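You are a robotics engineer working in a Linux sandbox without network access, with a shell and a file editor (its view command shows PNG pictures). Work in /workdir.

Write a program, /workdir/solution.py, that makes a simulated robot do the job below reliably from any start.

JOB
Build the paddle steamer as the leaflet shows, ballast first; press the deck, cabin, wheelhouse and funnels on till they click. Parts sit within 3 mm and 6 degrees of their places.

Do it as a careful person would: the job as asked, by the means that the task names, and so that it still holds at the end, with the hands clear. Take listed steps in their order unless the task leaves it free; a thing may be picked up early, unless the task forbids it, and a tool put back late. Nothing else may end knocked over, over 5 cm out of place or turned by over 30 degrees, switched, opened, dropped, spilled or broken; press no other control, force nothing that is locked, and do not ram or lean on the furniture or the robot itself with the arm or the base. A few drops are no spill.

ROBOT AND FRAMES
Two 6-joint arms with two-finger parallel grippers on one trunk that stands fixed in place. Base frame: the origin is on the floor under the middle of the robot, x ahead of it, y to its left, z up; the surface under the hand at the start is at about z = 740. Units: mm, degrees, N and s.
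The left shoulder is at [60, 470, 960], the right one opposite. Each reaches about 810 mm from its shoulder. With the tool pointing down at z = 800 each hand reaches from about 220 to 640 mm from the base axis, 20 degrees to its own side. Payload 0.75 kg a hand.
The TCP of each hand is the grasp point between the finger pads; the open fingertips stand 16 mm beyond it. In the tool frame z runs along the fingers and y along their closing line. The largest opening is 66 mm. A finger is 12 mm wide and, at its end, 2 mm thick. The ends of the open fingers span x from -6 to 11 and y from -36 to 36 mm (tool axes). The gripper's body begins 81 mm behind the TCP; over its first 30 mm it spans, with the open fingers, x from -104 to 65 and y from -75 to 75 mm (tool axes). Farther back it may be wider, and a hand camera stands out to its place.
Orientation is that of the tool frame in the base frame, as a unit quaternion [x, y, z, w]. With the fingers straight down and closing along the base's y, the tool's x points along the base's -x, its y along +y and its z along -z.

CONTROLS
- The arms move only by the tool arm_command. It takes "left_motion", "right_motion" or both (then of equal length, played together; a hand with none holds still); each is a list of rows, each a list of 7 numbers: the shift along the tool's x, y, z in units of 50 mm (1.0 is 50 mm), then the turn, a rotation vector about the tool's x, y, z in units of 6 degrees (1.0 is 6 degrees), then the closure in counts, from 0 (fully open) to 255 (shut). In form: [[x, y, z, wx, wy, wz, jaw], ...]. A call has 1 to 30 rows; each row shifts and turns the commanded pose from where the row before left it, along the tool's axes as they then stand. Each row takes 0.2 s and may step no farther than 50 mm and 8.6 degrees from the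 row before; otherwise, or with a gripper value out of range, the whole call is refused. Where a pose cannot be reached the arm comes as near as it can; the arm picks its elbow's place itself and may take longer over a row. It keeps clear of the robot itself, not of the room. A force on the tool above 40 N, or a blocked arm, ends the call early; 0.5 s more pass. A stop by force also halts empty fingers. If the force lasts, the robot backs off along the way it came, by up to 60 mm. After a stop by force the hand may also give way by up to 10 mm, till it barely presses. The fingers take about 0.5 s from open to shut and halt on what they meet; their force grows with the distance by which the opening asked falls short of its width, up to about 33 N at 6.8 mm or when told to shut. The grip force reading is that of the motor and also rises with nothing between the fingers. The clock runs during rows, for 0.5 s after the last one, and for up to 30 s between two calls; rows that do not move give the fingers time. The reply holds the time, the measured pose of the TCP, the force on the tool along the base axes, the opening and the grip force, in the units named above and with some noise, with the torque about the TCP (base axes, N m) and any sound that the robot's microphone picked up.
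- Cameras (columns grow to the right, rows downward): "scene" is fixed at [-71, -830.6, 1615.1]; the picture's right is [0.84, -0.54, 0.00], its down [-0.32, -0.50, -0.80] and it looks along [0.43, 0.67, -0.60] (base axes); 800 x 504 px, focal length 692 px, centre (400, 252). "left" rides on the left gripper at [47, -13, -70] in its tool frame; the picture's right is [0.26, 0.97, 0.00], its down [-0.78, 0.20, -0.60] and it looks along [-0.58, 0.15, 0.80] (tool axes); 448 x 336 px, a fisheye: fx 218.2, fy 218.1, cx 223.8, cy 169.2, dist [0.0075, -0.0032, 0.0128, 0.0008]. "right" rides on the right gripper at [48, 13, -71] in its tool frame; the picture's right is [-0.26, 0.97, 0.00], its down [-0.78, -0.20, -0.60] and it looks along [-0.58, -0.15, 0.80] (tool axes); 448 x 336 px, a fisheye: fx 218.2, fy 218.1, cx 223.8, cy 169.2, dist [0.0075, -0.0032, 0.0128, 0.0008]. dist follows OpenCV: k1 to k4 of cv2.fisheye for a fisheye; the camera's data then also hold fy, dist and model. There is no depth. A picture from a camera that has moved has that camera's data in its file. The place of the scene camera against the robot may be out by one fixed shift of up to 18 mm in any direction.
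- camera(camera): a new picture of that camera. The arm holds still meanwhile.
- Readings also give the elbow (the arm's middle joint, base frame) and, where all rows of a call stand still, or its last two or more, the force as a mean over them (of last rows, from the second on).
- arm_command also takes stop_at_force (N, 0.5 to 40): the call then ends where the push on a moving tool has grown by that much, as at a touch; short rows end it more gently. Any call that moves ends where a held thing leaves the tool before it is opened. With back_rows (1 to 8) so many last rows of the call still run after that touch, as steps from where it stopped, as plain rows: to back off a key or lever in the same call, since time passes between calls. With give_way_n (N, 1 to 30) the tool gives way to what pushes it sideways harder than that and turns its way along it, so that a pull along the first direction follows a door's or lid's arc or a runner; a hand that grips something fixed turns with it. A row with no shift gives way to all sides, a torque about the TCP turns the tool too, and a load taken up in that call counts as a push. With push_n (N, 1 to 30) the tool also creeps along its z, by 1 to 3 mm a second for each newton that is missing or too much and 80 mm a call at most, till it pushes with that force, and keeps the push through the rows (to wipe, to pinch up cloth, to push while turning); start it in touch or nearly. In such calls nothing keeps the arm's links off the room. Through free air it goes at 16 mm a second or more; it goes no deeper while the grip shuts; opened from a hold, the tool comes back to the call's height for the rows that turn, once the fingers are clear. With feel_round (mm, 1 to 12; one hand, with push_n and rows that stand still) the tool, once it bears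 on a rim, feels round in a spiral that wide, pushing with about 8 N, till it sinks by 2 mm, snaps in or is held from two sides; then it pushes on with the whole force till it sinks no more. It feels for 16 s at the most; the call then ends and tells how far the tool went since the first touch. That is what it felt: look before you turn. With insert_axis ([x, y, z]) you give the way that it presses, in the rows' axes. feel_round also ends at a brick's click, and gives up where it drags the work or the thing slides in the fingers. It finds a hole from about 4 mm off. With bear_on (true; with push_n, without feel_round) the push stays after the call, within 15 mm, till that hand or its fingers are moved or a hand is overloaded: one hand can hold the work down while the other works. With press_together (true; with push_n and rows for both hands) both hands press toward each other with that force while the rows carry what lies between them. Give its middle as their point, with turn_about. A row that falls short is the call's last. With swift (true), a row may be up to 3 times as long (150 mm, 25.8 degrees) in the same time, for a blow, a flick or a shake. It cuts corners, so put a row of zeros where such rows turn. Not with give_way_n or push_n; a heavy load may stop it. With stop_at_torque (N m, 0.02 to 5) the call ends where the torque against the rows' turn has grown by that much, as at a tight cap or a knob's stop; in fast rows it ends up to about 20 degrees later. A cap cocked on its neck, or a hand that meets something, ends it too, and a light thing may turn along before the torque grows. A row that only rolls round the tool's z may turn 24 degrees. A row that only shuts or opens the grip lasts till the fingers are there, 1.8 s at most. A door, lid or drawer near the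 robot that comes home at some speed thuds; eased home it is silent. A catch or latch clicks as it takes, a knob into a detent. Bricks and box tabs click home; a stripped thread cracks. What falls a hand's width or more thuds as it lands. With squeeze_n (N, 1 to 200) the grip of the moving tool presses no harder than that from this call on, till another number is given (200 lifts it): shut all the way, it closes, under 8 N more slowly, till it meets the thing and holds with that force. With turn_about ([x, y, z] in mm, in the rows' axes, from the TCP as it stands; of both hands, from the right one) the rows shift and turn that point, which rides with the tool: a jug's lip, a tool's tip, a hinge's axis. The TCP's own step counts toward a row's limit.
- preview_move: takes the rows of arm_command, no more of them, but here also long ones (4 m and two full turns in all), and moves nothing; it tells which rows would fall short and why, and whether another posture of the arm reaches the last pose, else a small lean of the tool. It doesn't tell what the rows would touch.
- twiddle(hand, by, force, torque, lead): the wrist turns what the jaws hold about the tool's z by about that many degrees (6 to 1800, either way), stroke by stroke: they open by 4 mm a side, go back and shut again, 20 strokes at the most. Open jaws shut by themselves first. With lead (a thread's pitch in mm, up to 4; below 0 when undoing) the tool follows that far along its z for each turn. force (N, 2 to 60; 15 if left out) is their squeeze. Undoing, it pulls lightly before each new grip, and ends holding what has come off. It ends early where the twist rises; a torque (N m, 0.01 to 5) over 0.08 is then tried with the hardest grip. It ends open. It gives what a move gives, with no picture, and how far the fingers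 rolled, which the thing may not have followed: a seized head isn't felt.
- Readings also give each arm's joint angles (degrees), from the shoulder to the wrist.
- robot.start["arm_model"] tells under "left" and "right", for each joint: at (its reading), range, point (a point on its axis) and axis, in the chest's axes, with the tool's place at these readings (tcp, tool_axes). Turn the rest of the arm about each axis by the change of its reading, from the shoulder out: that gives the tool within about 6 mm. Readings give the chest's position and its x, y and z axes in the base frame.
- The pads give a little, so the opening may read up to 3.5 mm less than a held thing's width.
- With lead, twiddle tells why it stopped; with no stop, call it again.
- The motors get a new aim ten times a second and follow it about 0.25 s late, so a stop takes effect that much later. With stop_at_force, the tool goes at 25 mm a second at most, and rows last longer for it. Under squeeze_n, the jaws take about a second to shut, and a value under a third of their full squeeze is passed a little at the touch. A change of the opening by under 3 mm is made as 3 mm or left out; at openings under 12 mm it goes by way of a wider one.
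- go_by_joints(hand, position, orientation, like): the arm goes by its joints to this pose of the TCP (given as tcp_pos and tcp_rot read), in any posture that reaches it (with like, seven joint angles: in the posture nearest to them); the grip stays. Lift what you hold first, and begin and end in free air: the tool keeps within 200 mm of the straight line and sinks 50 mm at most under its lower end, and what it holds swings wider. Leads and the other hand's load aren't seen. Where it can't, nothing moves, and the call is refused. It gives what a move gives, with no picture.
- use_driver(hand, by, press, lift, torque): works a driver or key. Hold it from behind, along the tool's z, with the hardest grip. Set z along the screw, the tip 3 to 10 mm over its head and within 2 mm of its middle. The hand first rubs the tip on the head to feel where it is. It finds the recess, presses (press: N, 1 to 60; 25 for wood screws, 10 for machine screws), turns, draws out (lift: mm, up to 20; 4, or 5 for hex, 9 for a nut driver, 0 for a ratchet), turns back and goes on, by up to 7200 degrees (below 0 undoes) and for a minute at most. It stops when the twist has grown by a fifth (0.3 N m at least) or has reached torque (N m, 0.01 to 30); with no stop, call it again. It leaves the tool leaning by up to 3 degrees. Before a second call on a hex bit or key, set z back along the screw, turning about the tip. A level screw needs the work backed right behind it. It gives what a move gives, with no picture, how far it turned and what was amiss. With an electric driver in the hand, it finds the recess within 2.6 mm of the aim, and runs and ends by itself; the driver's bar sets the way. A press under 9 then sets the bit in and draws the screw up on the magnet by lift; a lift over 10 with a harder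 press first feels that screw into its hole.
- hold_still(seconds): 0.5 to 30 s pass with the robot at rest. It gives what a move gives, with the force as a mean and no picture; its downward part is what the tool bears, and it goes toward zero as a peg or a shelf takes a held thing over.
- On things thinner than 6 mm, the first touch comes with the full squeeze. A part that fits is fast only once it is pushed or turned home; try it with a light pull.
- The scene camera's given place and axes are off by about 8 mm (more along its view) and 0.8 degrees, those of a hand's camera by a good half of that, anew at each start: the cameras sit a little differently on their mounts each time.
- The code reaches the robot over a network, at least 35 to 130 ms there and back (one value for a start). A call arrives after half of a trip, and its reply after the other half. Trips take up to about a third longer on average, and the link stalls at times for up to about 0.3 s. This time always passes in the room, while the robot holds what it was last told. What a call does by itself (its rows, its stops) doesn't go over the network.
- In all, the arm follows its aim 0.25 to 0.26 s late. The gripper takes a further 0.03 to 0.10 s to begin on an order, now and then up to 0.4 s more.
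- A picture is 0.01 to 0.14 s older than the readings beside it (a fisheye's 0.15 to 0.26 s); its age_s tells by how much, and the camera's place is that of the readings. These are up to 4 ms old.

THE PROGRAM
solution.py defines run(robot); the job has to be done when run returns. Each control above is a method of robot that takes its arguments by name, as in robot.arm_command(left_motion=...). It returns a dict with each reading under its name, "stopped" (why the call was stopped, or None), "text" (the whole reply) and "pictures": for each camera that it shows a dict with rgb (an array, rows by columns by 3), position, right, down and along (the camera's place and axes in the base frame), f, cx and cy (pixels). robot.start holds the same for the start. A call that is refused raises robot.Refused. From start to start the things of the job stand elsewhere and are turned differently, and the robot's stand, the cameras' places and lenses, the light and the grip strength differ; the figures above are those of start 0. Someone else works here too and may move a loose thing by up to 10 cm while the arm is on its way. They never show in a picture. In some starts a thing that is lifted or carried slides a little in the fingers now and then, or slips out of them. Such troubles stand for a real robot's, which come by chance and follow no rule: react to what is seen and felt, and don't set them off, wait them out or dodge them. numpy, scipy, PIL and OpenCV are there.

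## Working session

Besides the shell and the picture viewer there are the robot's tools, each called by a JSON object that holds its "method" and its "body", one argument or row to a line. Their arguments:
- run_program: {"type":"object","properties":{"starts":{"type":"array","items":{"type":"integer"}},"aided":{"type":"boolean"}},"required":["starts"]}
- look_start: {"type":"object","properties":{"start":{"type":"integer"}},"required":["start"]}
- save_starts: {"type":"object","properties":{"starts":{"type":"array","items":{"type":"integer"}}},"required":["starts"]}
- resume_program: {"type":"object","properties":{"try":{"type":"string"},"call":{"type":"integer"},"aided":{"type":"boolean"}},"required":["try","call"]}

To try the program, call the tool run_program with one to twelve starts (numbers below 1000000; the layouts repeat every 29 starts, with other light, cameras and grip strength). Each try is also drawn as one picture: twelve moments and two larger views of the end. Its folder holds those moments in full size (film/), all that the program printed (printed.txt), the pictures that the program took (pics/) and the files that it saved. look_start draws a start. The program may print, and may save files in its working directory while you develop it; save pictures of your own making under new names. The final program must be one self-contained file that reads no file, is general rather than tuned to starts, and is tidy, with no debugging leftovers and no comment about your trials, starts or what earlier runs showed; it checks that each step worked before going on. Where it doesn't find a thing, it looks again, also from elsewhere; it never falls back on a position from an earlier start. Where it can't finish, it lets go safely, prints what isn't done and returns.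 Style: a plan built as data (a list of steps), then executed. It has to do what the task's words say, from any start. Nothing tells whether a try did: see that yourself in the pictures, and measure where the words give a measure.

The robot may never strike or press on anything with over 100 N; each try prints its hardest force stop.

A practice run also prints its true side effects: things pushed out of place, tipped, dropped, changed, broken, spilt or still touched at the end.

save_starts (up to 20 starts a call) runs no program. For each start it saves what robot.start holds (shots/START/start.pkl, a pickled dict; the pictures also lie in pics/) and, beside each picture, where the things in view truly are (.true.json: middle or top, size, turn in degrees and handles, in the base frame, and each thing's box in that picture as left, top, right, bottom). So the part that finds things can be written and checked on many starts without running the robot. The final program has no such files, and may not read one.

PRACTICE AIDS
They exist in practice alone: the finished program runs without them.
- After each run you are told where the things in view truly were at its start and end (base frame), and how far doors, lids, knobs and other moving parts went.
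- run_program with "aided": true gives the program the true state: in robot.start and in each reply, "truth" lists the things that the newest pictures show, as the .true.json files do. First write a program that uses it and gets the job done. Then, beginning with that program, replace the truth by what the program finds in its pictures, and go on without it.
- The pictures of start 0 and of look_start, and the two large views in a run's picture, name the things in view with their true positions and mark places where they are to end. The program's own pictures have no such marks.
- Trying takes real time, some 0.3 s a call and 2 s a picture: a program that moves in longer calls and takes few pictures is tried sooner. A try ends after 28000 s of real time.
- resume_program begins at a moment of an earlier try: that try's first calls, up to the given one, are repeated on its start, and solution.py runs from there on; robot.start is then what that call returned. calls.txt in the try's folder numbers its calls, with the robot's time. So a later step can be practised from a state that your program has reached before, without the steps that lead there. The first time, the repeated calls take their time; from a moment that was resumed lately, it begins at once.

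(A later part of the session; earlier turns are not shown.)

```bash
cd /workdir && cat src/a_geom.py src/b_shape.py src/c_parts.py
```

```text
"""Builds the toy paddle steamer with two arms and their hand cameras.

Parts are found by colour, located by fitting 3D models to the edges in the pictures,
and fitted together under visual control. Lengths are in mm, angles in degrees.
"""
import itertools
from contextlib import suppress
from dataclasses import dataclass, field, replace

import cv2
import numpy as np
from scipy.ndimage import binary_fill_holes
from scipy.optimize import least_squares
from scipy.spatial import ConvexHull, cKDTree
from scipy.spatial.transform import Rotation

# ---------------------------------------------------------------- poses (4 x 4 matrices)

X, Y, Z = np.eye(3)


def unit(v):
    v = np.asarray(v, float)
    return v / (np.linalg.norm(v, axis=-1, keepdims=True) + 1e-12)


def turn(vector):
    """Rotation matrix of a rotation vector in degrees."""
    return cv2.Rodrigues(np.radians(np.asarray(vector, float)))[0]


def turns(axis, angles):
    """Rotation matrices about one unit axis, for an array of angles."""
    cross, angles = np.cross(np.eye(3), axis), np.radians(angles)[..., None, None]
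    return np.eye(3) + np.sin(angles) * cross + (1 - np.cos(angles)) * (cross @ cross)


def turn_vector(matrix):
    return Rotation.from_matrix(matrix[..., :3, :3]).as_rotvec(degrees=True)


def pose(position=(0, 0, 0), rotation=np.eye(3)):
    result = np.zeros(np.broadcast_shapes(np.shape(position)[:-1], np.shape(rotation)[:-2]) + (4, 4))
    result[..., :3, :3], result[..., :3, 3], result[..., 3, 3] = rotation, position, 1
    return result


def spin(vector):
    return pose(rotation=turn(vector))


def inverse(frame):
    return np.linalg.inv(frame)


def apply(frame, points):
    """The points as the frame places them; for a stack of frames, one set of points each."""
    origin = frame[:3, 3] if frame.ndim == 2 else frame[..., None, :3, 3]
    return np.asarray(points, float) @ frame[..., :3, :3].swapaxes(-1, -2) + origin


def shifted(frame, shift):
    return pose(frame[..., :3, 3] + shift, frame[..., :3, :3])


def nudged(frame, change):
    """The frame shifted by change[:3] and turned about its own origin by change[3:], in the outer axes."""
    return pose(frame[:3, 3] + change[:3], turn(change[3:]) @ frame[:3, :3])


def difference(frame, reference):
    """The change for which nudged(reference, change) is the frame."""
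    return np.concatenate([(frame - reference)[..., :3, 3], turn_vector(frame @ inverse(reference))], -1)


def angle_between(a, b):
    return np.degrees(np.arccos(np.clip((unit(a) * unit(b)).sum(-1), -1, 1)))


def swing(a, b):
    """The shortest rotation that takes direction a to direction b."""
    axis = np.cross(a, b)
    if np.linalg.norm(axis) < 1e-9:
        axis = np.cross(a, X if abs(unit(a)[0]) < 0.9 else Y)
    return turn(unit(axis) * angle_between(a, b))


def heading(vector):
    return np.degrees(np.arctan2(vector[1], vector[0]))


# ---------------------------------------------------------------- shapes


@dataclass
class Loft:
    """A solid skinned over closed rings of points, from bottom to top, each ring anticlockwise."""
    rings: np.ndarray
    colour: object          # a name, or a function of the band and the sector
    closed: bool = False    # the last ring joins the first, as in a tube

    def moved(self, frame):
        return Loft(apply(frame, self.rings), self.colour, self.closed)

    def faces(self):
        """Yields the corners (as indices into the rings' points) and the colour of each quadrilateral."""
        count, size = self.rings.shape[:2]
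        paint = self.colour if callable(self.colour) else lambda band, sector: self.colour
        for band in range(count if self.closed else count - 1):
            low, high = band * size, (band + 1) % count * size
            for i in range(size):
                j = (i + 1) % size
                yield (low + i, low + j, high + j, high + i), paint(band, i)
        if not self.closed:
            for i in range(1, size - 1, 2):
                fan = np.array([0, i, i + 1, min(i + 2, size - 1)])
                yield tuple(fan[::-1]), paint(0, 0)
                yield tuple(fan + (count - 1) * size), paint(count - 2, 0)


def stack(levels, colour, closed=False):
    """A loft from (outline, height) pairs."""
    return Loft(np.array([np.c_[outline, np.full(len(outline), z)] for outline, z in levels], float), colour, closed)


def rectangle(length, width, x=0, y=0):
    return np.array([[1, 1], [-1, 1], [-1, -1], [1, -1]]) * [length / 2, width / 2] + [x, y]


def block(length, width, z0, z1, colour, x=0, y=0):
    outline = rectangle(length, width, x, y)
    return stack([(outline, z0), (outline, z1)], colour)


def lathe(profile, colour, x=0, y=0, closed=False, sides=24):
    """A round solid from (radius, height) pairs."""
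    angles = np.arange(sides) * 2 * np.pi / sides
    circle = np.c_[np.cos(angles), np.sin(angles)] * (1 + (np.pi / sides) ** 2 / 4)
    return stack([(circle * radius + [x, y], z) for radius, z in profile], colour, closed)


def tube(outer, inner, z0, z1, colour, x=0, y=0):
    return lathe([(outer, z0), (outer, z1), (inner, z1), (inner, z0)], colour, x, y, closed=True)


def inset(outline, distance):
    along = unit(np.roll(outline, -1, 0) - outline)
    after = np.c_[-along[:, 1], along[:, 0]]
    before = np.roll(after, 1, 0)
    return outline + distance * (before + after) / (1 + (before * after).sum(1, keepdims=True))


class Shape:
    """The faces of some lofts, and points along every edge that can show in a picture."""

    def __init__(self, lofts, spacing=1.5):
        self.lofts = lofts
        quads, colours, edges, offset = [], [], {}, 0
        for loft in lofts:
            for corners, colour in loft.faces():
                corners = [offset + corner for corner in corners]
                for a, b in zip(corners, corners[1:] + corners[:1]):
                    if a != b:
                        edges.setdefault((min(a, b), max(a, b)), []).append(len(quads))
                quads.append(corners)
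                colours.append(colour)
            offset += loft.rings.shape[0] * loft.rings.shape[1]
        self.corners = np.vstack([loft.rings.reshape(-1, 3) for loft in lofts])
        self.quad_corners = np.array(quads)
        self.quads = self.corners[self.quad_corners]
        self.colours = np.array(colours)
        diagonals = np.cross(self.quads[:, 2] - self.quads[:, 0], self.quads[:, 3] - self.quads[:, 1])
        self.normals, self.areas = unit(diagonals), np.linalg.norm(diagonals, axis=1) / 2
        self.middle = (self.corners.min(0) + self.corners.max(0)) / 2
        self.radius = np.linalg.norm(self.corners - self.middle, axis=1).max()

        ends, sides = np.array(list(edges)), np.array(list(edges.values()))
        bend = (self.normals[sides[:, 0]] * self.normals[sides[:, 1]]).sum(1)
        painted = self.colours[sides[:, 0]] != self.colours[sides[:, 1]]
        run = self.corners[ends[:, 1]] - self.corners[ends[:, 0]]
        length = np.linalg.norm(run, axis=1)
        count = np.where((bend < 0.9999) | painted, np.maximum(1, np.round(length / spacing)), 0).astype(int)
        edge = np.repeat(np.arange(len(ends)), count)
        self.fraction = (np.concatenate([np.arange(n) for n in count]) + 0.5) / count[edge]
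        self.ends, self.sides = ends[edge], sides[edge]
        self.points = self.corners[self.ends[:, 0]] + run[edge] * self.fraction[:, None]
        self.steps = run[edge] / count[edge, None]
        self.painted = painted[edge]
        self.sharp = (bend[edge] < 0.6) | self.painted

    def skin(self, spacing):
        """Points spread over the faces."""
        points = []
        for a, b, c, d in self.quads:
            nu = int(max(np.linalg.norm(b - a), np.linalg.norm(c - d)) / spacing) + 1
            nv = int(max(np.linalg.norm(d - a), np.linalg.norm(c - b)) / spacing) + 1
            u, v = np.arange(nu)[:, None, None] / nu, np.arange(nv)[None, :, None] / nv
            points.append(((a + (b - a) * u) * (1 - v) + (d + (c - d) * u) * v).reshape(-1, 3))
        return np.vstack(points)

# ---------------------------------------------------------------- the parts
# Every part has its own axes: x toward the bow, z up from its foot (the deck's from its top face).

HALF_OUTLINE = [(107, 7), (90, 23.6), (69, 36), (45, 43.5), (19, 46), (-107, 46)]
OUTLINE = np.array(HALF_OUTLINE + [(x, -y) for x, y in HALF_OUTLINE[::-1]], float)
BALLAST_BAYS = (-63, 10)
AXLE = (-141, 0, 29.6)
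RIM, FLOOR, DECK, ROOF = 34.1, 3.2, 37.1, 29.2
BOARD, STAND = 8, 7     # the heights of the boards on the table, and of a lifebuoy's stand on them
BLOCK = 20.1            # the side of a ballast block; it is truly 20 wide and 21 high


def decal(outline, paint, normal, at):
    return stack([(outline, -0.3), (outline, 0.05)], paint).moved(pose(at, np.c_[np.cross(Z, normal), Z, normal]))


def hull_lofts():
    inner = inset(OUTLINE, 3.5)
    lofts = [stack([(OUTLINE * [0.955, 0.85], 0), (OUTLINE, 22), (OUTLINE, RIM), (inner, RIM), (inset(OUTLINE, 4.1), FLOOR)], "red")]
    for x in BALLAST_BAYS:
        outer, inner = rectangle(36.2, 26.2, x), rectangle(32.4, 22.4, x)
        lofts.append(stack([(outer, FLOOR), (outer, 9), (inner, 9), (inner, FLOOR)], "red", closed=True))
    profile = [(-155, 41), (-148.1, 41), (-144.8, 35), (-144.7, 27), (-137.3, 27), (-137.2, 35), (-133.9, 41),
               (-127.1, 41), (-121.1, 27), (-107, 27)]
    for y in (33, -33):
        rings = [[(x, y + 2.85, z), (x, y - 2.85, z), (x, y - 2.85, 13), (x, y + 2.85, 13)] for x, z in profile]
        lofts.append(Loft(np.array(rings), "red"))
    return lofts


def deck_lofts():
    lofts = [stack([(OUTLINE, -3), (OUTLINE, 0)], "tan"), block(80.3, 38.3, 0, 16, "tan", -24), tube(8.1, 5.7, 0, 16, "tan", 78)]
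    for side in (1, -1):
        lofts.append(lathe([(4.3, 0), (4.3, 14.3), (3, 16.2)], "tan", -88, 24 * side, sides=16))
        lofts.append(tube(13, 11.2, 0, 6.6, "tan", 44, 22 * side))
    return lofts


def cabin_lofts():
    lofts = [block(88, 45.5, 0, ROOF, "white"), block(20.3, 28.3, ROOF, 38.5, "white", 28.3)]
    lofts += [lathe([(6.35, ROOF), (6.35, 42.2), (5.15, 44)], "white", x) for x in (-31.2, -4)]
    porthole = lathe([(4.5, 0)], "glass", sides=12).rings[0, :, :2]
    return lofts + [decal(porthole, "glass", side * Y, (k * 22.1, side * 22.75, 13.8))
                    for side in (1, -1) for k in (-1.5, -0.5, 0.5, 1.5)]


def wheelhouse_lofts():
    lofts = [block(27.4, 35.5, 0, 27, "blue"), block(31, 39, 27, 30, "blue")]
    for side in (1, -1):
        lofts.append(decal(rectangle(19.9, 10.6), "pane", side * Y, (0, side * 17.75, 15.6)))
        lofts += [decal(rectangle(12.4, 10.6), "pane", side * X, (side * 13.7, y, 15.6)) for y in (9.2, -9.2)]
    return lofts


def wheel_lofts():
    """The wheel's z is its axle, and its origin the middle."""
    lofts = [lathe([(25.2, -22), (25.2, 22)], "yellow"), lathe([(2.6, -39.2), (2.6, 39.2)], "steel", sides=12)]
    for low, high, radius, sides in ((22, 25.3, 26, 36), (25.3, 28.7, 5.8, 12)):
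        lofts += [lathe([(radius, z0), (radius, z1)], "yellow", sides=sides) for z0, z1 in ((low, high), (-high, -low))]
    return lofts


def lifebuoy_lofts():
    profile = [(10.3 + 4.7 * np.sin(angle), 4.9 - 4.9 * np.cos(angle)) for angle in np.arange(12) * np.pi / 6]
    return [lathe(profile, "buoy", closed=True)]


def pennant_lofts():
    flag = np.array([(5.5, 3.3), (29.5, 12.6), (5.5, 20.2)])
    return [tube(6, 4.2, 0, 21.8, "red"), stack([(flag, -1), (flag, 1)], "red").moved(spin(Z * 180) @ spin(X * 90))]


# Levels of a finger along the tool's z: z, its x from and to, and its y from and to beyond half the opening.
FINGER = np.array([
    [-81, -20, 18.5, 8.1, 27.2], [-58.7, -19.5, 18.6, 8, 27.1], [-55.5, -26.1, 24.4, 7.6, 26.9],
    [-50.2, -26.5, 27.2, 7, 26.4], [-45.2, -24.2, 26.7, 6.3, 25.9], [-35.1, -20.4, 18.4, 5.2, 24.6],
    [-10, -11.4, 13.3, 2.75, 13.9], [16, -1.5, 8.4, -0.1, 1.7]])


def fingers(opening, spare=0.0):
    levels = FINGER + np.array([0, -spare, spare, opening / 2 - spare, opening / 2 + spare])
    return Shape([Loft(np.array([[(x1, s * y1, z), (x0, s * y1, z), (x0, s * y0, z), (x1, s * y0, z)][::s]
                                 for z, x0, x1, y0, y1 in levels]), "finger") for s in (1, -1)], 2)


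@dataclass
class Kind:
    name: str
    lofts: list
    paint: str
    rests: tuple = ((0, 0, 0),)     # the turns in which it can lie on a table, the usual one first
    folds: int = 1                  # how often it repeats round its z; 0 if it is round
    flips: bool = False             # it is the same upside down
    count: int = 1                  # how many of them the boat has
    least: float = 0.95             # the score that a close look at one has to reach
    platform: tuple = None          # the outline and height of a level face on which other things can lie
    foot: float = 0                 # how far it reaches down beyond what shows of it

    def __post_init__(self):
        self.shape = Shape(self.lofts, np.clip(np.ptp(self.lofts[0].rings[..., 0]) / 80, 1.2, 4))
        self.skin = np.vstack([self.shape.skin(3 + self.shape.radius / 40), self.shape.corners])
        self.skin = self.skin[np.unique(np.round(self.skin / 2.5), axis=0, return_index=True)[1]]
        self.bulk = ConvexHull(self.shape.corners).area / 4         # the mean area of its shadow

    def lowest(self, frame):
        return apply(frame, self.shape.corners)[:, 2].min() - self.foot

    def middle(self, frame):
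        return apply(frame, self.shape.middle)

    def resting(self, rotation, spot):
        """Its pose in that attitude, with its middle over the spot and its lowest point at the spot's height."""
        frame = pose(rotation=rotation)
        return shifted(frame, spot - np.r_[self.middle(frame)[:2], self.lowest(frame)])

    def twins(self, steps=24):
        """The turns that leave it looking the same."""
        count, middle = self.folds or steps, pose(self.shape.middle * Z)
        return np.array([spin(Z * 360 * k / count) @ middle @ spin(X * flip) @ inverse(middle)
                         for flip in (0, 180)[:1 + self.flips] for k in range(count)])


UPRIGHT, ON_SIDE, ON_END, INVERTED = (0, 0, 0), (90, 0, 0), (0, 90, 0), (180, 0, 0)
KINDS = {kind.name: kind for kind in [
    Kind("board", [block(260, 320, 0, BOARD, "teal")], "teal", folds=2, platform=(rectangle(260, 320), BOARD)),
    Kind("leaflet", [block(1.5, 420, 0, 297, "white").moved(spin(Y * 27))], "white"),
    Kind("stand", [lathe([(14, -STAND), (14, 0), (4.5, 0), (4.5, 14)], "teal")], "teal"),
    Kind("hull", hull_lofts(), "red", platform=(inset(OUTLINE, 4), FLOOR)),
    Kind("ballast", [block(29.8, BLOCK, 0, BLOCK, "steel")], "steel", (UPRIGHT, ON_SIDE, ON_END), folds=2, flips=True, count=2),
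    Kind("wheel", wheel_lofts(), "yellow", (ON_SIDE, (30, 0, 0)), folds=0, flips=True),
    Kind("deck", deck_lofts(), "tan", least=1.05, platform=(OUTLINE, 0), foot=7),
    Kind("barrel", [lathe([(8.95, 0), (10.1, 8.7), (10.1, 10.9), (10.1, 17.1), (10.1, 19.3), (8.95, 28)],
                          lambda band, sector: "hoop" if band in (1, 3) else "green")],
         "green", (UPRIGHT, ON_SIDE), folds=0, flips=True, count=2),
    Kind("lifebuoy", lifebuoy_lofts(), "buoy", folds=0, flips=True, count=2),
    Kind("cabin", cabin_lofts(), "white", (UPRIGHT, ON_SIDE, (-90, 0, 0)), least=1.2,
         platform=(rectangle(88, 45.5), ROOF)),
    Kind("funnel", [lathe([(7.4, 15), (7.4, 0), (10, 0), (10, 35.6), (6.7, 35.6), (6.7, 43.5), (5.25, 46)], "yellow")],
         "yellow", (UPRIGHT, ON_SIDE, INVERTED), folds=0, count=2),
    Kind("wheelhouse", wheelhouse_lofts(), "blue", (UPRIGHT, (86, 0, 0), (0, 86, 0), INVERTED), folds=2),
    Kind("mast", [lathe([(4.5, 0), (4.5, 16), (6, 16), (6, 70.3), (2.9, 70.3), (2.9, 94.5), (1.9, 96)], "brown")],
         "brown", (UPRIGHT, ON_SIDE), folds=0),
    Kind("funnel top", [tube(11, 8.2, 0, 15, "black")], "black", (UPRIGHT, ON_SIDE), folds=0, flips=True, count=2),
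    Kind("pennant", pennant_lofts(), "red", (UPRIGHT, INVERTED, (82, -8.4, 8.4), (-82, -8.4, -8.4))),
]}
QUARTER_ROLL = pose(Z * BLOCK / 2) @ spin(X * 90) @ pose(-Z * BLOCK / 2)    # turns a ballast block on its side
```

```bash
cd /workdir && cat src/d_view.py src/e_fit.py src/f_search.py
```

```text
# ---------------------------------------------------------------- pictures and edge fitting


# The ranges of hue, saturation and value in which each paint shows.
PAINTS = {
    "red": ((-25, 15), (0.25, 2), (0.08, 2)),
    "orange": ((14, 35), (0.52, 2), (0.3, 2)),
    "brown": ((13, 52), (0.36, 2), (0.1, 0.5)),
    "tan": ((27, 54), (0.12, 0.85), (0.15, 2)),
    "yellow": ((42.5, 75), (0.6, 2), (0.15, 2)),
    "glare": ((51, 75), (0.33, 2), (0.75, 2)),
    "green": ((80, 163), (0.22, 2), (0.12, 2)),
    "teal": ((164, 195), (0.25, 2), (0.1, 2)),
    "blue": ((194, 232), (0.34, 2), (0.12, 2)),
    "pane": (None, (-1, 0.6), (0.2, 2)),
    "hoop": (None, (-1, 2), (-1, 0.33)),
    "glass": ((140, 225), (0.12, 2), (0.08, 2)),
    "white": (None, (-1, 0.25), (0.3, 2)),
    "steel": (None, (-1, 0.2), (0.2, 2)),
    "sky": ((203, 262), (-1, 0.38), (0.2, 2)),
    "black": (None, (-1, 2), (-1, 0.2)),
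    "finger": (None, (-1, 2), (-1, 0.3)),
}
SHEEN = {"yellow": "glare", "steel": "sky"}     # how a shiny paint can look too


def camera_pose(picture):
    axes = np.array([picture["right"], picture["down"], picture["along"]]).T
    return pose(picture["position"], Rotation.from_matrix(axes).as_matrix())


class View:
    """One picture with its lens, and the camera's pose in the room (x right, y down, z along)."""

    def __init__(self, picture, gains=1):
        self.raw = picture["rgb"]
        self.develop(gains)
        self.fingers = []
        self.focal = np.array([picture["f"], picture.get("fy", picture["f"])])
        self.centre = np.array([picture["cx"], picture["cy"]])
        self.fisheye = picture.get("dist")
        self.frame = np.eye(4)
        self.size = np.array(self.rgb.shape[1::-1])
        self.open = np.ones(self.rgb.shape[:2], np.float32)     # where no finger is in the way

    def develop(self, gains):
        self.rgb = np.ascontiguousarray(self.raw * gains, np.float32)
        self.hsv = cv2.split(cv2.cvtColor(cv2.GaussianBlur(self.rgb, (3, 3), 0.7) / 255, cv2.COLOR_RGB2HSV))
        self.maps = {}

    @property
    def eye(self):
        return self.frame[:3, 3]

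    def place(self, frame, shape, tool):
        """Sets the camera's pose, and the shape and pose of the fingers before it."""
        self.frame, self.fingers = frame, [(shape, tool)]
        share = np.linspace(0, 1, 6)[:, None, None, None]
        borders = shape.quads + (np.roll(shape.quads, -1, 1) - shape.quads) * share
        self.open = self.shows(np.indices(self.size).T, 1).astype(np.float32, order="C")
        self.open[-36:] = 0
        for border in self.project(apply(tool, borders.transpose(1, 2, 0, 3).reshape(len(shape.quads), -1, 3))):
            cv2.fillPoly(self.open, [np.round(border).astype(np.int32)], 0)
        self.open = cv2.erode(self.open, np.ones((3, 3)))

    def like(self, paint):
        """For each pixel, how well it matches the paint (0 to 1)."""
        if paint == "buoy" and paint not in self.maps:
            near = cv2.dilate(self.like("orange"), np.ones((21, 21)))
            both = np.maximum(self.like("orange"), self.like("white") * near)
            self.maps[paint] = cv2.morphologyEx(both, cv2.MORPH_CLOSE, np.ones((4, 4)))
        if paint not in self.maps:
            hues, *ranges = PAINTS[paint]
            inside = [np.minimum(c - low, high - c) / 0.1 for c, (low, high) in zip(self.hsv[1:], ranges)]
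            if hues:
                inside.append(((hues[1] - hues[0]) / 2 - abs((self.hsv[0] - sum(hues) / 2 + 180) % 360 - 180)) / 6)
            self.maps[paint] = np.clip(0.5 + np.min(inside, 0), self.like(SHEEN[paint]) if paint in SHEEN else 0, 1)
        return self.maps[paint]

    def crispness(self):
        """For each pixel, how sharp a change of colour runs through it (0 to 1)."""
        if "crisp" not in self.maps:
            self.maps["crisp"] = np.linalg.norm(grain(np.log(self.rgb + 25), 0.07), axis=2)
        return self.maps["crisp"]

    def likeness(self, pixels, paints):
        """How well each row of pixels matches its own paint."""
        result = np.zeros(pixels.shape[:-1])
        for paint in set(paints) - {""}:
            result[paints == paint] = sample(self.like(paint), pixels[paints == paint])
        return result

    def _stretch(self, angle):
        return 1 + np.polyval([*self.fisheye[::-1], 0], angle * angle)

    def project(self, points):
        local = (points - self.eye) @ self.frame[:3, :3]
        if self.fisheye is None:
            scale = 1 / np.maximum(local[..., 2], 1e-3)
        else:
            off_axis = np.hypot(local[..., 0], local[..., 1]) + 1e-9
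            angle = np.arctan2(off_axis, local[..., 2])
            scale = angle * self._stretch(np.minimum(angle, 1.3)) / off_axis
        return local[..., :2] * scale[..., None] * self.focal + self.centre

    def rays(self, pixels):
        plane = (np.asarray(pixels, float) - self.centre) / self.focal
        if self.fisheye is None:
            local = unit(np.concatenate([plane, np.ones_like(plane[..., :1])], -1))
        else:
            bent = np.linalg.norm(plane, axis=-1, keepdims=True) + 1e-9
            angle = bent
            for _ in range(5):
                angle = bent / self._stretch(angle)
            local = np.concatenate([plane / bent * np.sin(angle), np.cos(angle)], -1)
        return local @ self.frame[:3, :3].T

    def on_level(self, pixels, height):
        """Where the pixels' rays come down to that height."""
        rays = self.rays(pixels)
        return self.eye + rays * ((height - self.eye[2]) / np.minimum(rays[..., 2:], -1e-3))

    def shows(self, pixels, margin=3):
        inside = ((pixels >= margin) & (pixels <= self.size - 1 - margin)).all(-1)
        if self.fisheye is not None:
            inside &= np.linalg.norm(pixels - self.centre, axis=-1) < self.size[0] / 2 + 8 - margin
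        return inside


def sample(image, pixels):
    """The image's values at the pixels, interpolated."""
    flat = pixels.reshape(-1, 2).astype(np.float32)
    count = len(flat)
    grid = np.resize(flat if count else np.zeros((1, 2), np.float32), (count // 256 + 1, 256, 2))
    values = cv2.remap(image, grid, None, cv2.INTER_LINEAR, borderMode=cv2.BORDER_REPLICATE)
    return values.reshape(-1, *image.shape[2:])[:count].reshape(*pixels.shape[:-1], *image.shape[2:])


def cast(eye, rays, solids):
    """Where unit rays first meet one of the solids, given as (shape, frame): distance, paint and normal."""
    distance, paints, normals = np.full(len(rays), np.inf), np.full(len(rays), "", "U6"), np.zeros((len(rays), 3))
    for shape, frame in solids:
        origin, local = apply(inverse(frame), eye), rays @ frame[:3, :3]
        reach = np.maximum(local @ (shape.middle - origin), 0)
        index = np.flatnonzero(np.linalg.norm(origin + local * reach[:, None] - shape.middle, axis=1) < shape.radius)
        if not len(index):
            continue
        depth = ((shape.quads[:, 0] - origin) * shape.normals).sum(1)
        front = np.flatnonzero(depth < 0)
        quads = shape.quads[front] - origin
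        walls = np.cross(quads, np.roll(quads, -1, 1)).astype(np.float32)
        near = local[index].astype(np.float32)
        inside = near @ walls[:, 0].T <= 0
        for side in (1, 2, 3):
            inside &= near @ walls[:, side].T <= 0
        ray, face = np.nonzero(inside)
        ray, face = index[ray], front[face]
        hit = depth[face] / np.minimum((local[ray] * shape.normals[face]).sum(1), -1e-9)
        np.minimum.at(distance, ray, hit)
        first = hit == distance[ray]
        paints[ray[first]] = shape.colours[face[first]]
        normals[ray[first]] = shape.normals[face[first]] @ frame[:3, :3].T
    return distance, paints, normals


class Edges:
    """Points on the visible edges of a shape, and the steps in the picture that may belong to them."""

    def __init__(self, view, shape, frame, others=(), limit=500):
        self.view = view
        rays = unit(shape.points - apply(inverse(frame), view.eye))
        facing = -np.einsum("nij,nj->ni", shape.normals[shape.sides], rays)
        usable = np.where(shape.sharp, facing.max(1) > 0.06, (facing > 0).sum(1) == 1)
        index = np.flatnonzero(usable & view.shows(view.project(apply(frame, shape.points))))
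        stride = max(1.0, len(index) / limit)
        index = index[(np.arange(int(len(index) / stride)) * stride).astype(int)]
        face = shape.sides[index, facing[index].argmax(1)]
        steps = shape.steps[index] * stride
        across = unit(np.cross(steps, rays[index]))
        across *= np.sign((across * (shape.points[index] - shape.quads[face].mean(1))).sum(1, keepdims=True))

        points = apply(frame, shape.points[index])
        beside = points + 0.2 * across @ frame[:3, :3].T - view.eye
        distance, behind, normals = cast(view.eye, unit(beside), [(shape, frame), *others, *view.fingers])
        beyond = distance - np.linalg.norm(beside, axis=1)
        own_normals = shape.normals[face] @ frame[:3, :3].T
        same = behind == shape.colours[face]
        flush = same & (beyond < 1) & ((normals * own_normals).sum(1) > 0.95)
        keep = (beyond > -1) & ~flush
        brighter = own_normals[:, 2] - normals[:, 2]
        self.index, self.points = index[keep], shape.points[index[keep]]
        self.paints, self.behind, self.same = shape.colours[face[keep]], behind[keep], same[keep]
        self.brighter = np.where(same & (abs(brighter) > 0.5), np.sign(brighter), 0)[keep]
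        self.mirror = (self.paints == "steel") & (own_normals[keep, 2] < 0.7)

        points = points[keep]
        self.pixels = view.project(points)
        slope = (view.project(points[:, None] + 0.1 * np.eye(3)) - self.pixels[:, None]) / 0.1
        along = np.einsum("ni,nij->nj", steps[keep] @ frame[:3, :3].T, slope)
        normals = unit(along[:, ::-1] * [1, -1])
        pull = np.einsum("nij,nj->ni", slope, normals)
        sign = np.sign(((across[keep] @ frame[:3, :3].T) * pull).sum(1, keepdims=True))
        self.normals, self.pull = normals * sign, pull * sign      # outward; pixels per mm along them
        self.lengths = np.minimum(np.linalg.norm(along, axis=1), 6)

        # Edges that run close together blur into one, and tell less.
        a, b = cKDTree(self.pixels).query_pairs(5, output_type="ndarray").T
        apart = abs(((self.pixels[a] - self.pixels[b]) * (self.normals[a] + self.normals[b]) / 2).sum(1))
        facing = (self.normals[a] * self.normals[b]).sum(1)
        apart = np.where(facing < -0.9, abs(((self.pixels[a] - self.pixels[b]) * self.normals[a]).sum(1)), apart)
        rivals = (facing < -0.9) | ((facing > 0.9) & (apart > 0.5))
        room = np.full(len(points), 5.0)
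        np.minimum.at(room, np.r_[a[rivals], b[rivals]], np.tile(apart[rivals], 2))
        self.clarity = np.clip((room - 2) / 3, 0.12, 1)

    def search(self, reach, keep=4):
        """Finds the best steps along each normal: their offsets in pixels and their strengths (0 to 1)."""
        offsets = np.arange(-reach - 1.5, reach + 1.6, 0.5)
        line = self.pixels[:, None] + offsets[:, None] * self.normals[:, None]
        aside = (self.normals[:, ::-1] * [1, -1])[:, None]
        colour = sum(sample(self.view.rgb, line + k * aside) for k in (-1.2, 0, 1.2)) / 3
        change = colour[:, 3:] + colour[:, 2:-1] - colour[:, 1:-2] - colour[:, :-3]
        level = 40 + (colour[:, 3:] + colour[:, :-3]).mean(2) / 2
        steep = np.linalg.norm(change, axis=2)
        before, here, after = steep[:, :-2], steep[:, 1:-1], steep[:, 2:]
        contrast = np.where((here >= before) & (here > after), here / level[:, 1:-1], 0)
        place = offsets[2:-3] + 0.25 + 0.25 * np.clip((after - before) / (2 * here - before - after + 1e-6), -1, 1)

        spots = self.pixels[:, None] + place[..., None] * self.normals[:, None]
        inner = self.view.likeness(spots - 1.7 * self.normals[:, None], self.paints)
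        outer = self.view.likeness(spots + 1.7 * self.normals[:, None], self.paints)
        fitting = (0.1 + 0.9 * inner) * np.where(self.same[:, None], 0.2 + 0.8 * outer, 1 - 0.75 * outer)
        fitting[self.mirror] = 0.6
        fitting[self.brighter[:, None] * change[:, 1:-1].sum(2) > 0] *= 0.1
        strengths = fitting * contrast ** 2 / (contrast ** 2 + 0.2 ** 2)
        best = np.argsort(-strengths, axis=1)[:, :keep]
        self.offsets, self.strengths = np.take_along_axis(place, best, 1), np.take_along_axis(strengths, best, 1)
        return self

    def match(self, motion, spread):
        """Shares each point, moved by so many pixels, out among its steps: the mean miss and its weight."""
        misses = self.offsets - motion[:, None]
        fits = self.strengths / (1 + (misses / spread) ** 2 / 3) ** 3
        total = fits.sum(1)
        return (fits * misses).sum(1) / (total + 1e-9), total * self.strengths.max(1) ** 0.5 / (total + 0.2)
# Schedules of (search reach, expected miss), both in pixels.
NEAR = ((4, 1.5), (3, 0.8))
MEDIUM = ((10, 4), (6, 2), *NEAR)
FAR = ((26, 10), (18, 7), (14, 5), *MEDIUM)


def doubt(shift, tilt, axes=None):
    """Covariance of a pose: deviations in mm and degrees, one for all three axes or one each."""
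    scale = np.kron(np.eye(2), np.eye(3) if axes is None else axes) * np.r_[np.ones(3) * shift, np.ones(3) * tilt]
    return scale @ scale.T


def lever(offset):
    """Turns a small change of pose about one point into the same change about a point at that offset."""
    result = np.eye(6)
    result[:3, 3:] = np.radians(np.cross(np.eye(3), offset)).T
    return result


@dataclass
class Fit:
    frame: np.ndarray
    covariance: np.ndarray
    evidence: np.ndarray    # what the pictures alone tell, as an information matrix
    quality: float          # the share of the expected edges that the pictures bear out
    length: float           # of the expected edges, in pixels


def fit(views, solids, guess, prior, schedule, others=(), wobble=None, limit=500, start=None):
    """Moves a rigid group of (shape, place) pairs till its edges lie on those in the pictures.

    prior is the covariance of the guess; wobble that of each camera's own pose, if it is uncertain.
    """
    frame = guess if start is None else start
    offsets = np.zeros((len(views), 6))
    belief = np.linalg.inv(prior)
    for reach, spread in schedule:
        found = []
        for view, offset in zip(views, offsets):
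            seen = nudged(frame, offset)
            placed = [(shape, seen @ place) for shape, place in solids]
            found.append([])
            for solid in placed:
                edges = Edges(view, *solid, [*others, *(other for other in placed if other is not solid)], limit)
                if len(edges.points):
                    arms = apply(solid[1], edges.points) - seen[:3, 3]
                    found[-1].append((edges.search(reach), np.c_[edges.pull, np.radians(np.cross(arms, edges.pull))]))
        change, before = np.zeros(6), offsets.copy()
        for _ in range(4):
            evidence, pull, support, length, terms = np.zeros((6, 6)), np.zeros(6), 0, 1e-6, []
            for view, groups, offset, old in zip(views, found, offsets, before):
                normal, right = np.zeros((6, 6)), np.zeros(6)
                for edges, slopes in groups:
                    misses, weights = edges.match(slopes @ (change + offset - old), spread)
                    support += edges.lengths @ np.where(edges.same, 0.25 * weights, weights)
                    length += edges.lengths @ np.where(edges.same, 0.08, 1)
                    weights = weights * edges.lengths * edges.clarity / (8 * spread ** 2)
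                    normal += slopes.T @ (slopes * weights[:, None])
                    right += slopes.T @ (weights * misses)
                arm = lever(frame[:3, 3] - view.eye)
                slack = np.zeros((6, 6)) if wobble is None else arm @ wobble @ arm.T
                damp = np.linalg.inv(np.eye(6) + normal @ slack)
                terms.append((slack, damp @ (right + normal @ offset), damp @ normal))
                evidence, pull = evidence + terms[-1][2], pull + terms[-1][1]
            step = np.linalg.solve(evidence + belief, pull - belief @ (difference(frame, guess) + change))
            change += step
            offsets = np.array([slack @ (right - normal @ step) for slack, right, normal in terms])
        frame = nudged(frame, change)
    return Fit(frame, np.linalg.inv(evidence + belief), evidence, support / length, length)
# ---------------------------------------------------------------- finding things in pictures


def silhouette(kind, frame, project, size):
    """A picture of the part's lofts, each in its own grey."""
    image = np.zeros(size, np.uint8)
    for number, loft in enumerate(kind.lofts):
        corners = np.round(project(apply(frame, loft.rings.reshape(-1, 3))) * 16).astype(np.int32)
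        cv2.fillConvexPoly(image, cv2.convexHull(corners), 200 if number else 100, cv2.LINE_8, 4)
    return image


def grain(image, softness):
    """The strength and direction of an image's edges, in two channels that ignore which side is brighter."""
    image = np.atleast_3d(cv2.GaussianBlur(image.astype(np.float32), (0, 0), 0.7))
    across, down = (np.atleast_3d(cv2.Sobel(image, -1, *order)) / 8 for order in ((1, 0), (0, 1)))
    power = (across ** 2 + down ** 2).mean(2, keepdims=True)
    return np.dstack([(across ** 2 - down ** 2).mean(2), (2 * across * down).mean(2)]) / (power + softness ** 2)


def guesses(view, kind, pixel, span, ground, rest=UPRIGHT, lean=np.eye(3), count=2):
    """The poses, lying on the ground within the span of where the pixel looks, that best explain the picture there."""
    height = kind.middle(kind.resting(lean @ turn(rest), ground * Z))[2]
    level = view.on_level(pixel, height)
    spot, cell = np.r_[level[:2], ground], kind.shape.radius / (26 if kind.shape.radius > 45 else 15)
    slant = np.linalg.norm(level - view.eye) / max(view.eye[2] - height, 1)
    half, slack = int(kind.shape.radius * min(slant, 2.2) * 1.15 / cell) + 3, int(span / cell) + 1
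    steps = np.arange(-half - slack, half + slack + 1) * cell
    pixels = view.project(level + steps[None, :, None] * X + steps[:, None, None] * Y)
    open_ = view.shows(pixels) * sample(view.open, pixels)
    paint = (sample(view.like(kind.paint), pixels) - 0.5) * open_
    lines = grain(np.log(sample(view.rgb, pixels) + 30), 0.03) * cv2.erode(open_, np.ones((5, 5)))[..., None]
    scene = np.dstack([paint, cv2.GaussianBlur(lines, (0, 0), 1)]).astype(np.float32)

    def project(points):
        rays = points - view.eye
        flat = view.eye + rays * ((height - view.eye[2]) / np.minimum(rays[:, 2:], -1))
        return np.clip((flat - level)[:, :2] / cell + half, -1000, 1000)

    upright = abs(turn(rest)[2, 2])
    arc = 360 / (kind.folds or 360) if upright > 0.99 else 180 if kind.flips and upright < 0.1 else 360
    found = []
    for yaw in np.arange(0, arc, 5 if kind.shape.radius > 100 else 15):
        frame = kind.resting(lean @ turn(Z * yaw) @ turn(rest), spot)
        drawn = painted = silhouette(kind, frame, project, (2 * half + 1,) * 2)
        if kind.paint == "steel":       # only its top shows the metal; the sides mirror the table
            painted = silhouette(kind, pose(Z * (2 * height - ground), np.diag([1, 1, 0])) @ frame, project, drawn.shape)
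        inside, edges = (painted > 0).astype(np.float32), grain(drawn, 8)
        ring = cv2.dilate(inside, np.ones((5, 5))) - inside
        region = inside / (inside.sum() + 1) - ring / (ring.sum() + 1)
        template = np.dstack([region * (0.4 if kind.paint == "tan" else 1), edges / ((edges ** 2).sum() + 1)])
        _, score, _, place = cv2.minMaxLoc(cv2.matchTemplate(scene, template.astype(np.float32), cv2.TM_CCORR))
        found.append((score, yaw, shifted(frame, np.r_[np.subtract(place, slack), 0] * cell)))
    best = []
    for _, yaw, frame in sorted(found, key=lambda entry: -entry[0]):
        if all(abs((yaw - other + arc / 2) % arc - arc / 2) > 25 for other, _ in best):
            best.append((yaw, frame))
    return [frame for _, frame in best[:count]]
```

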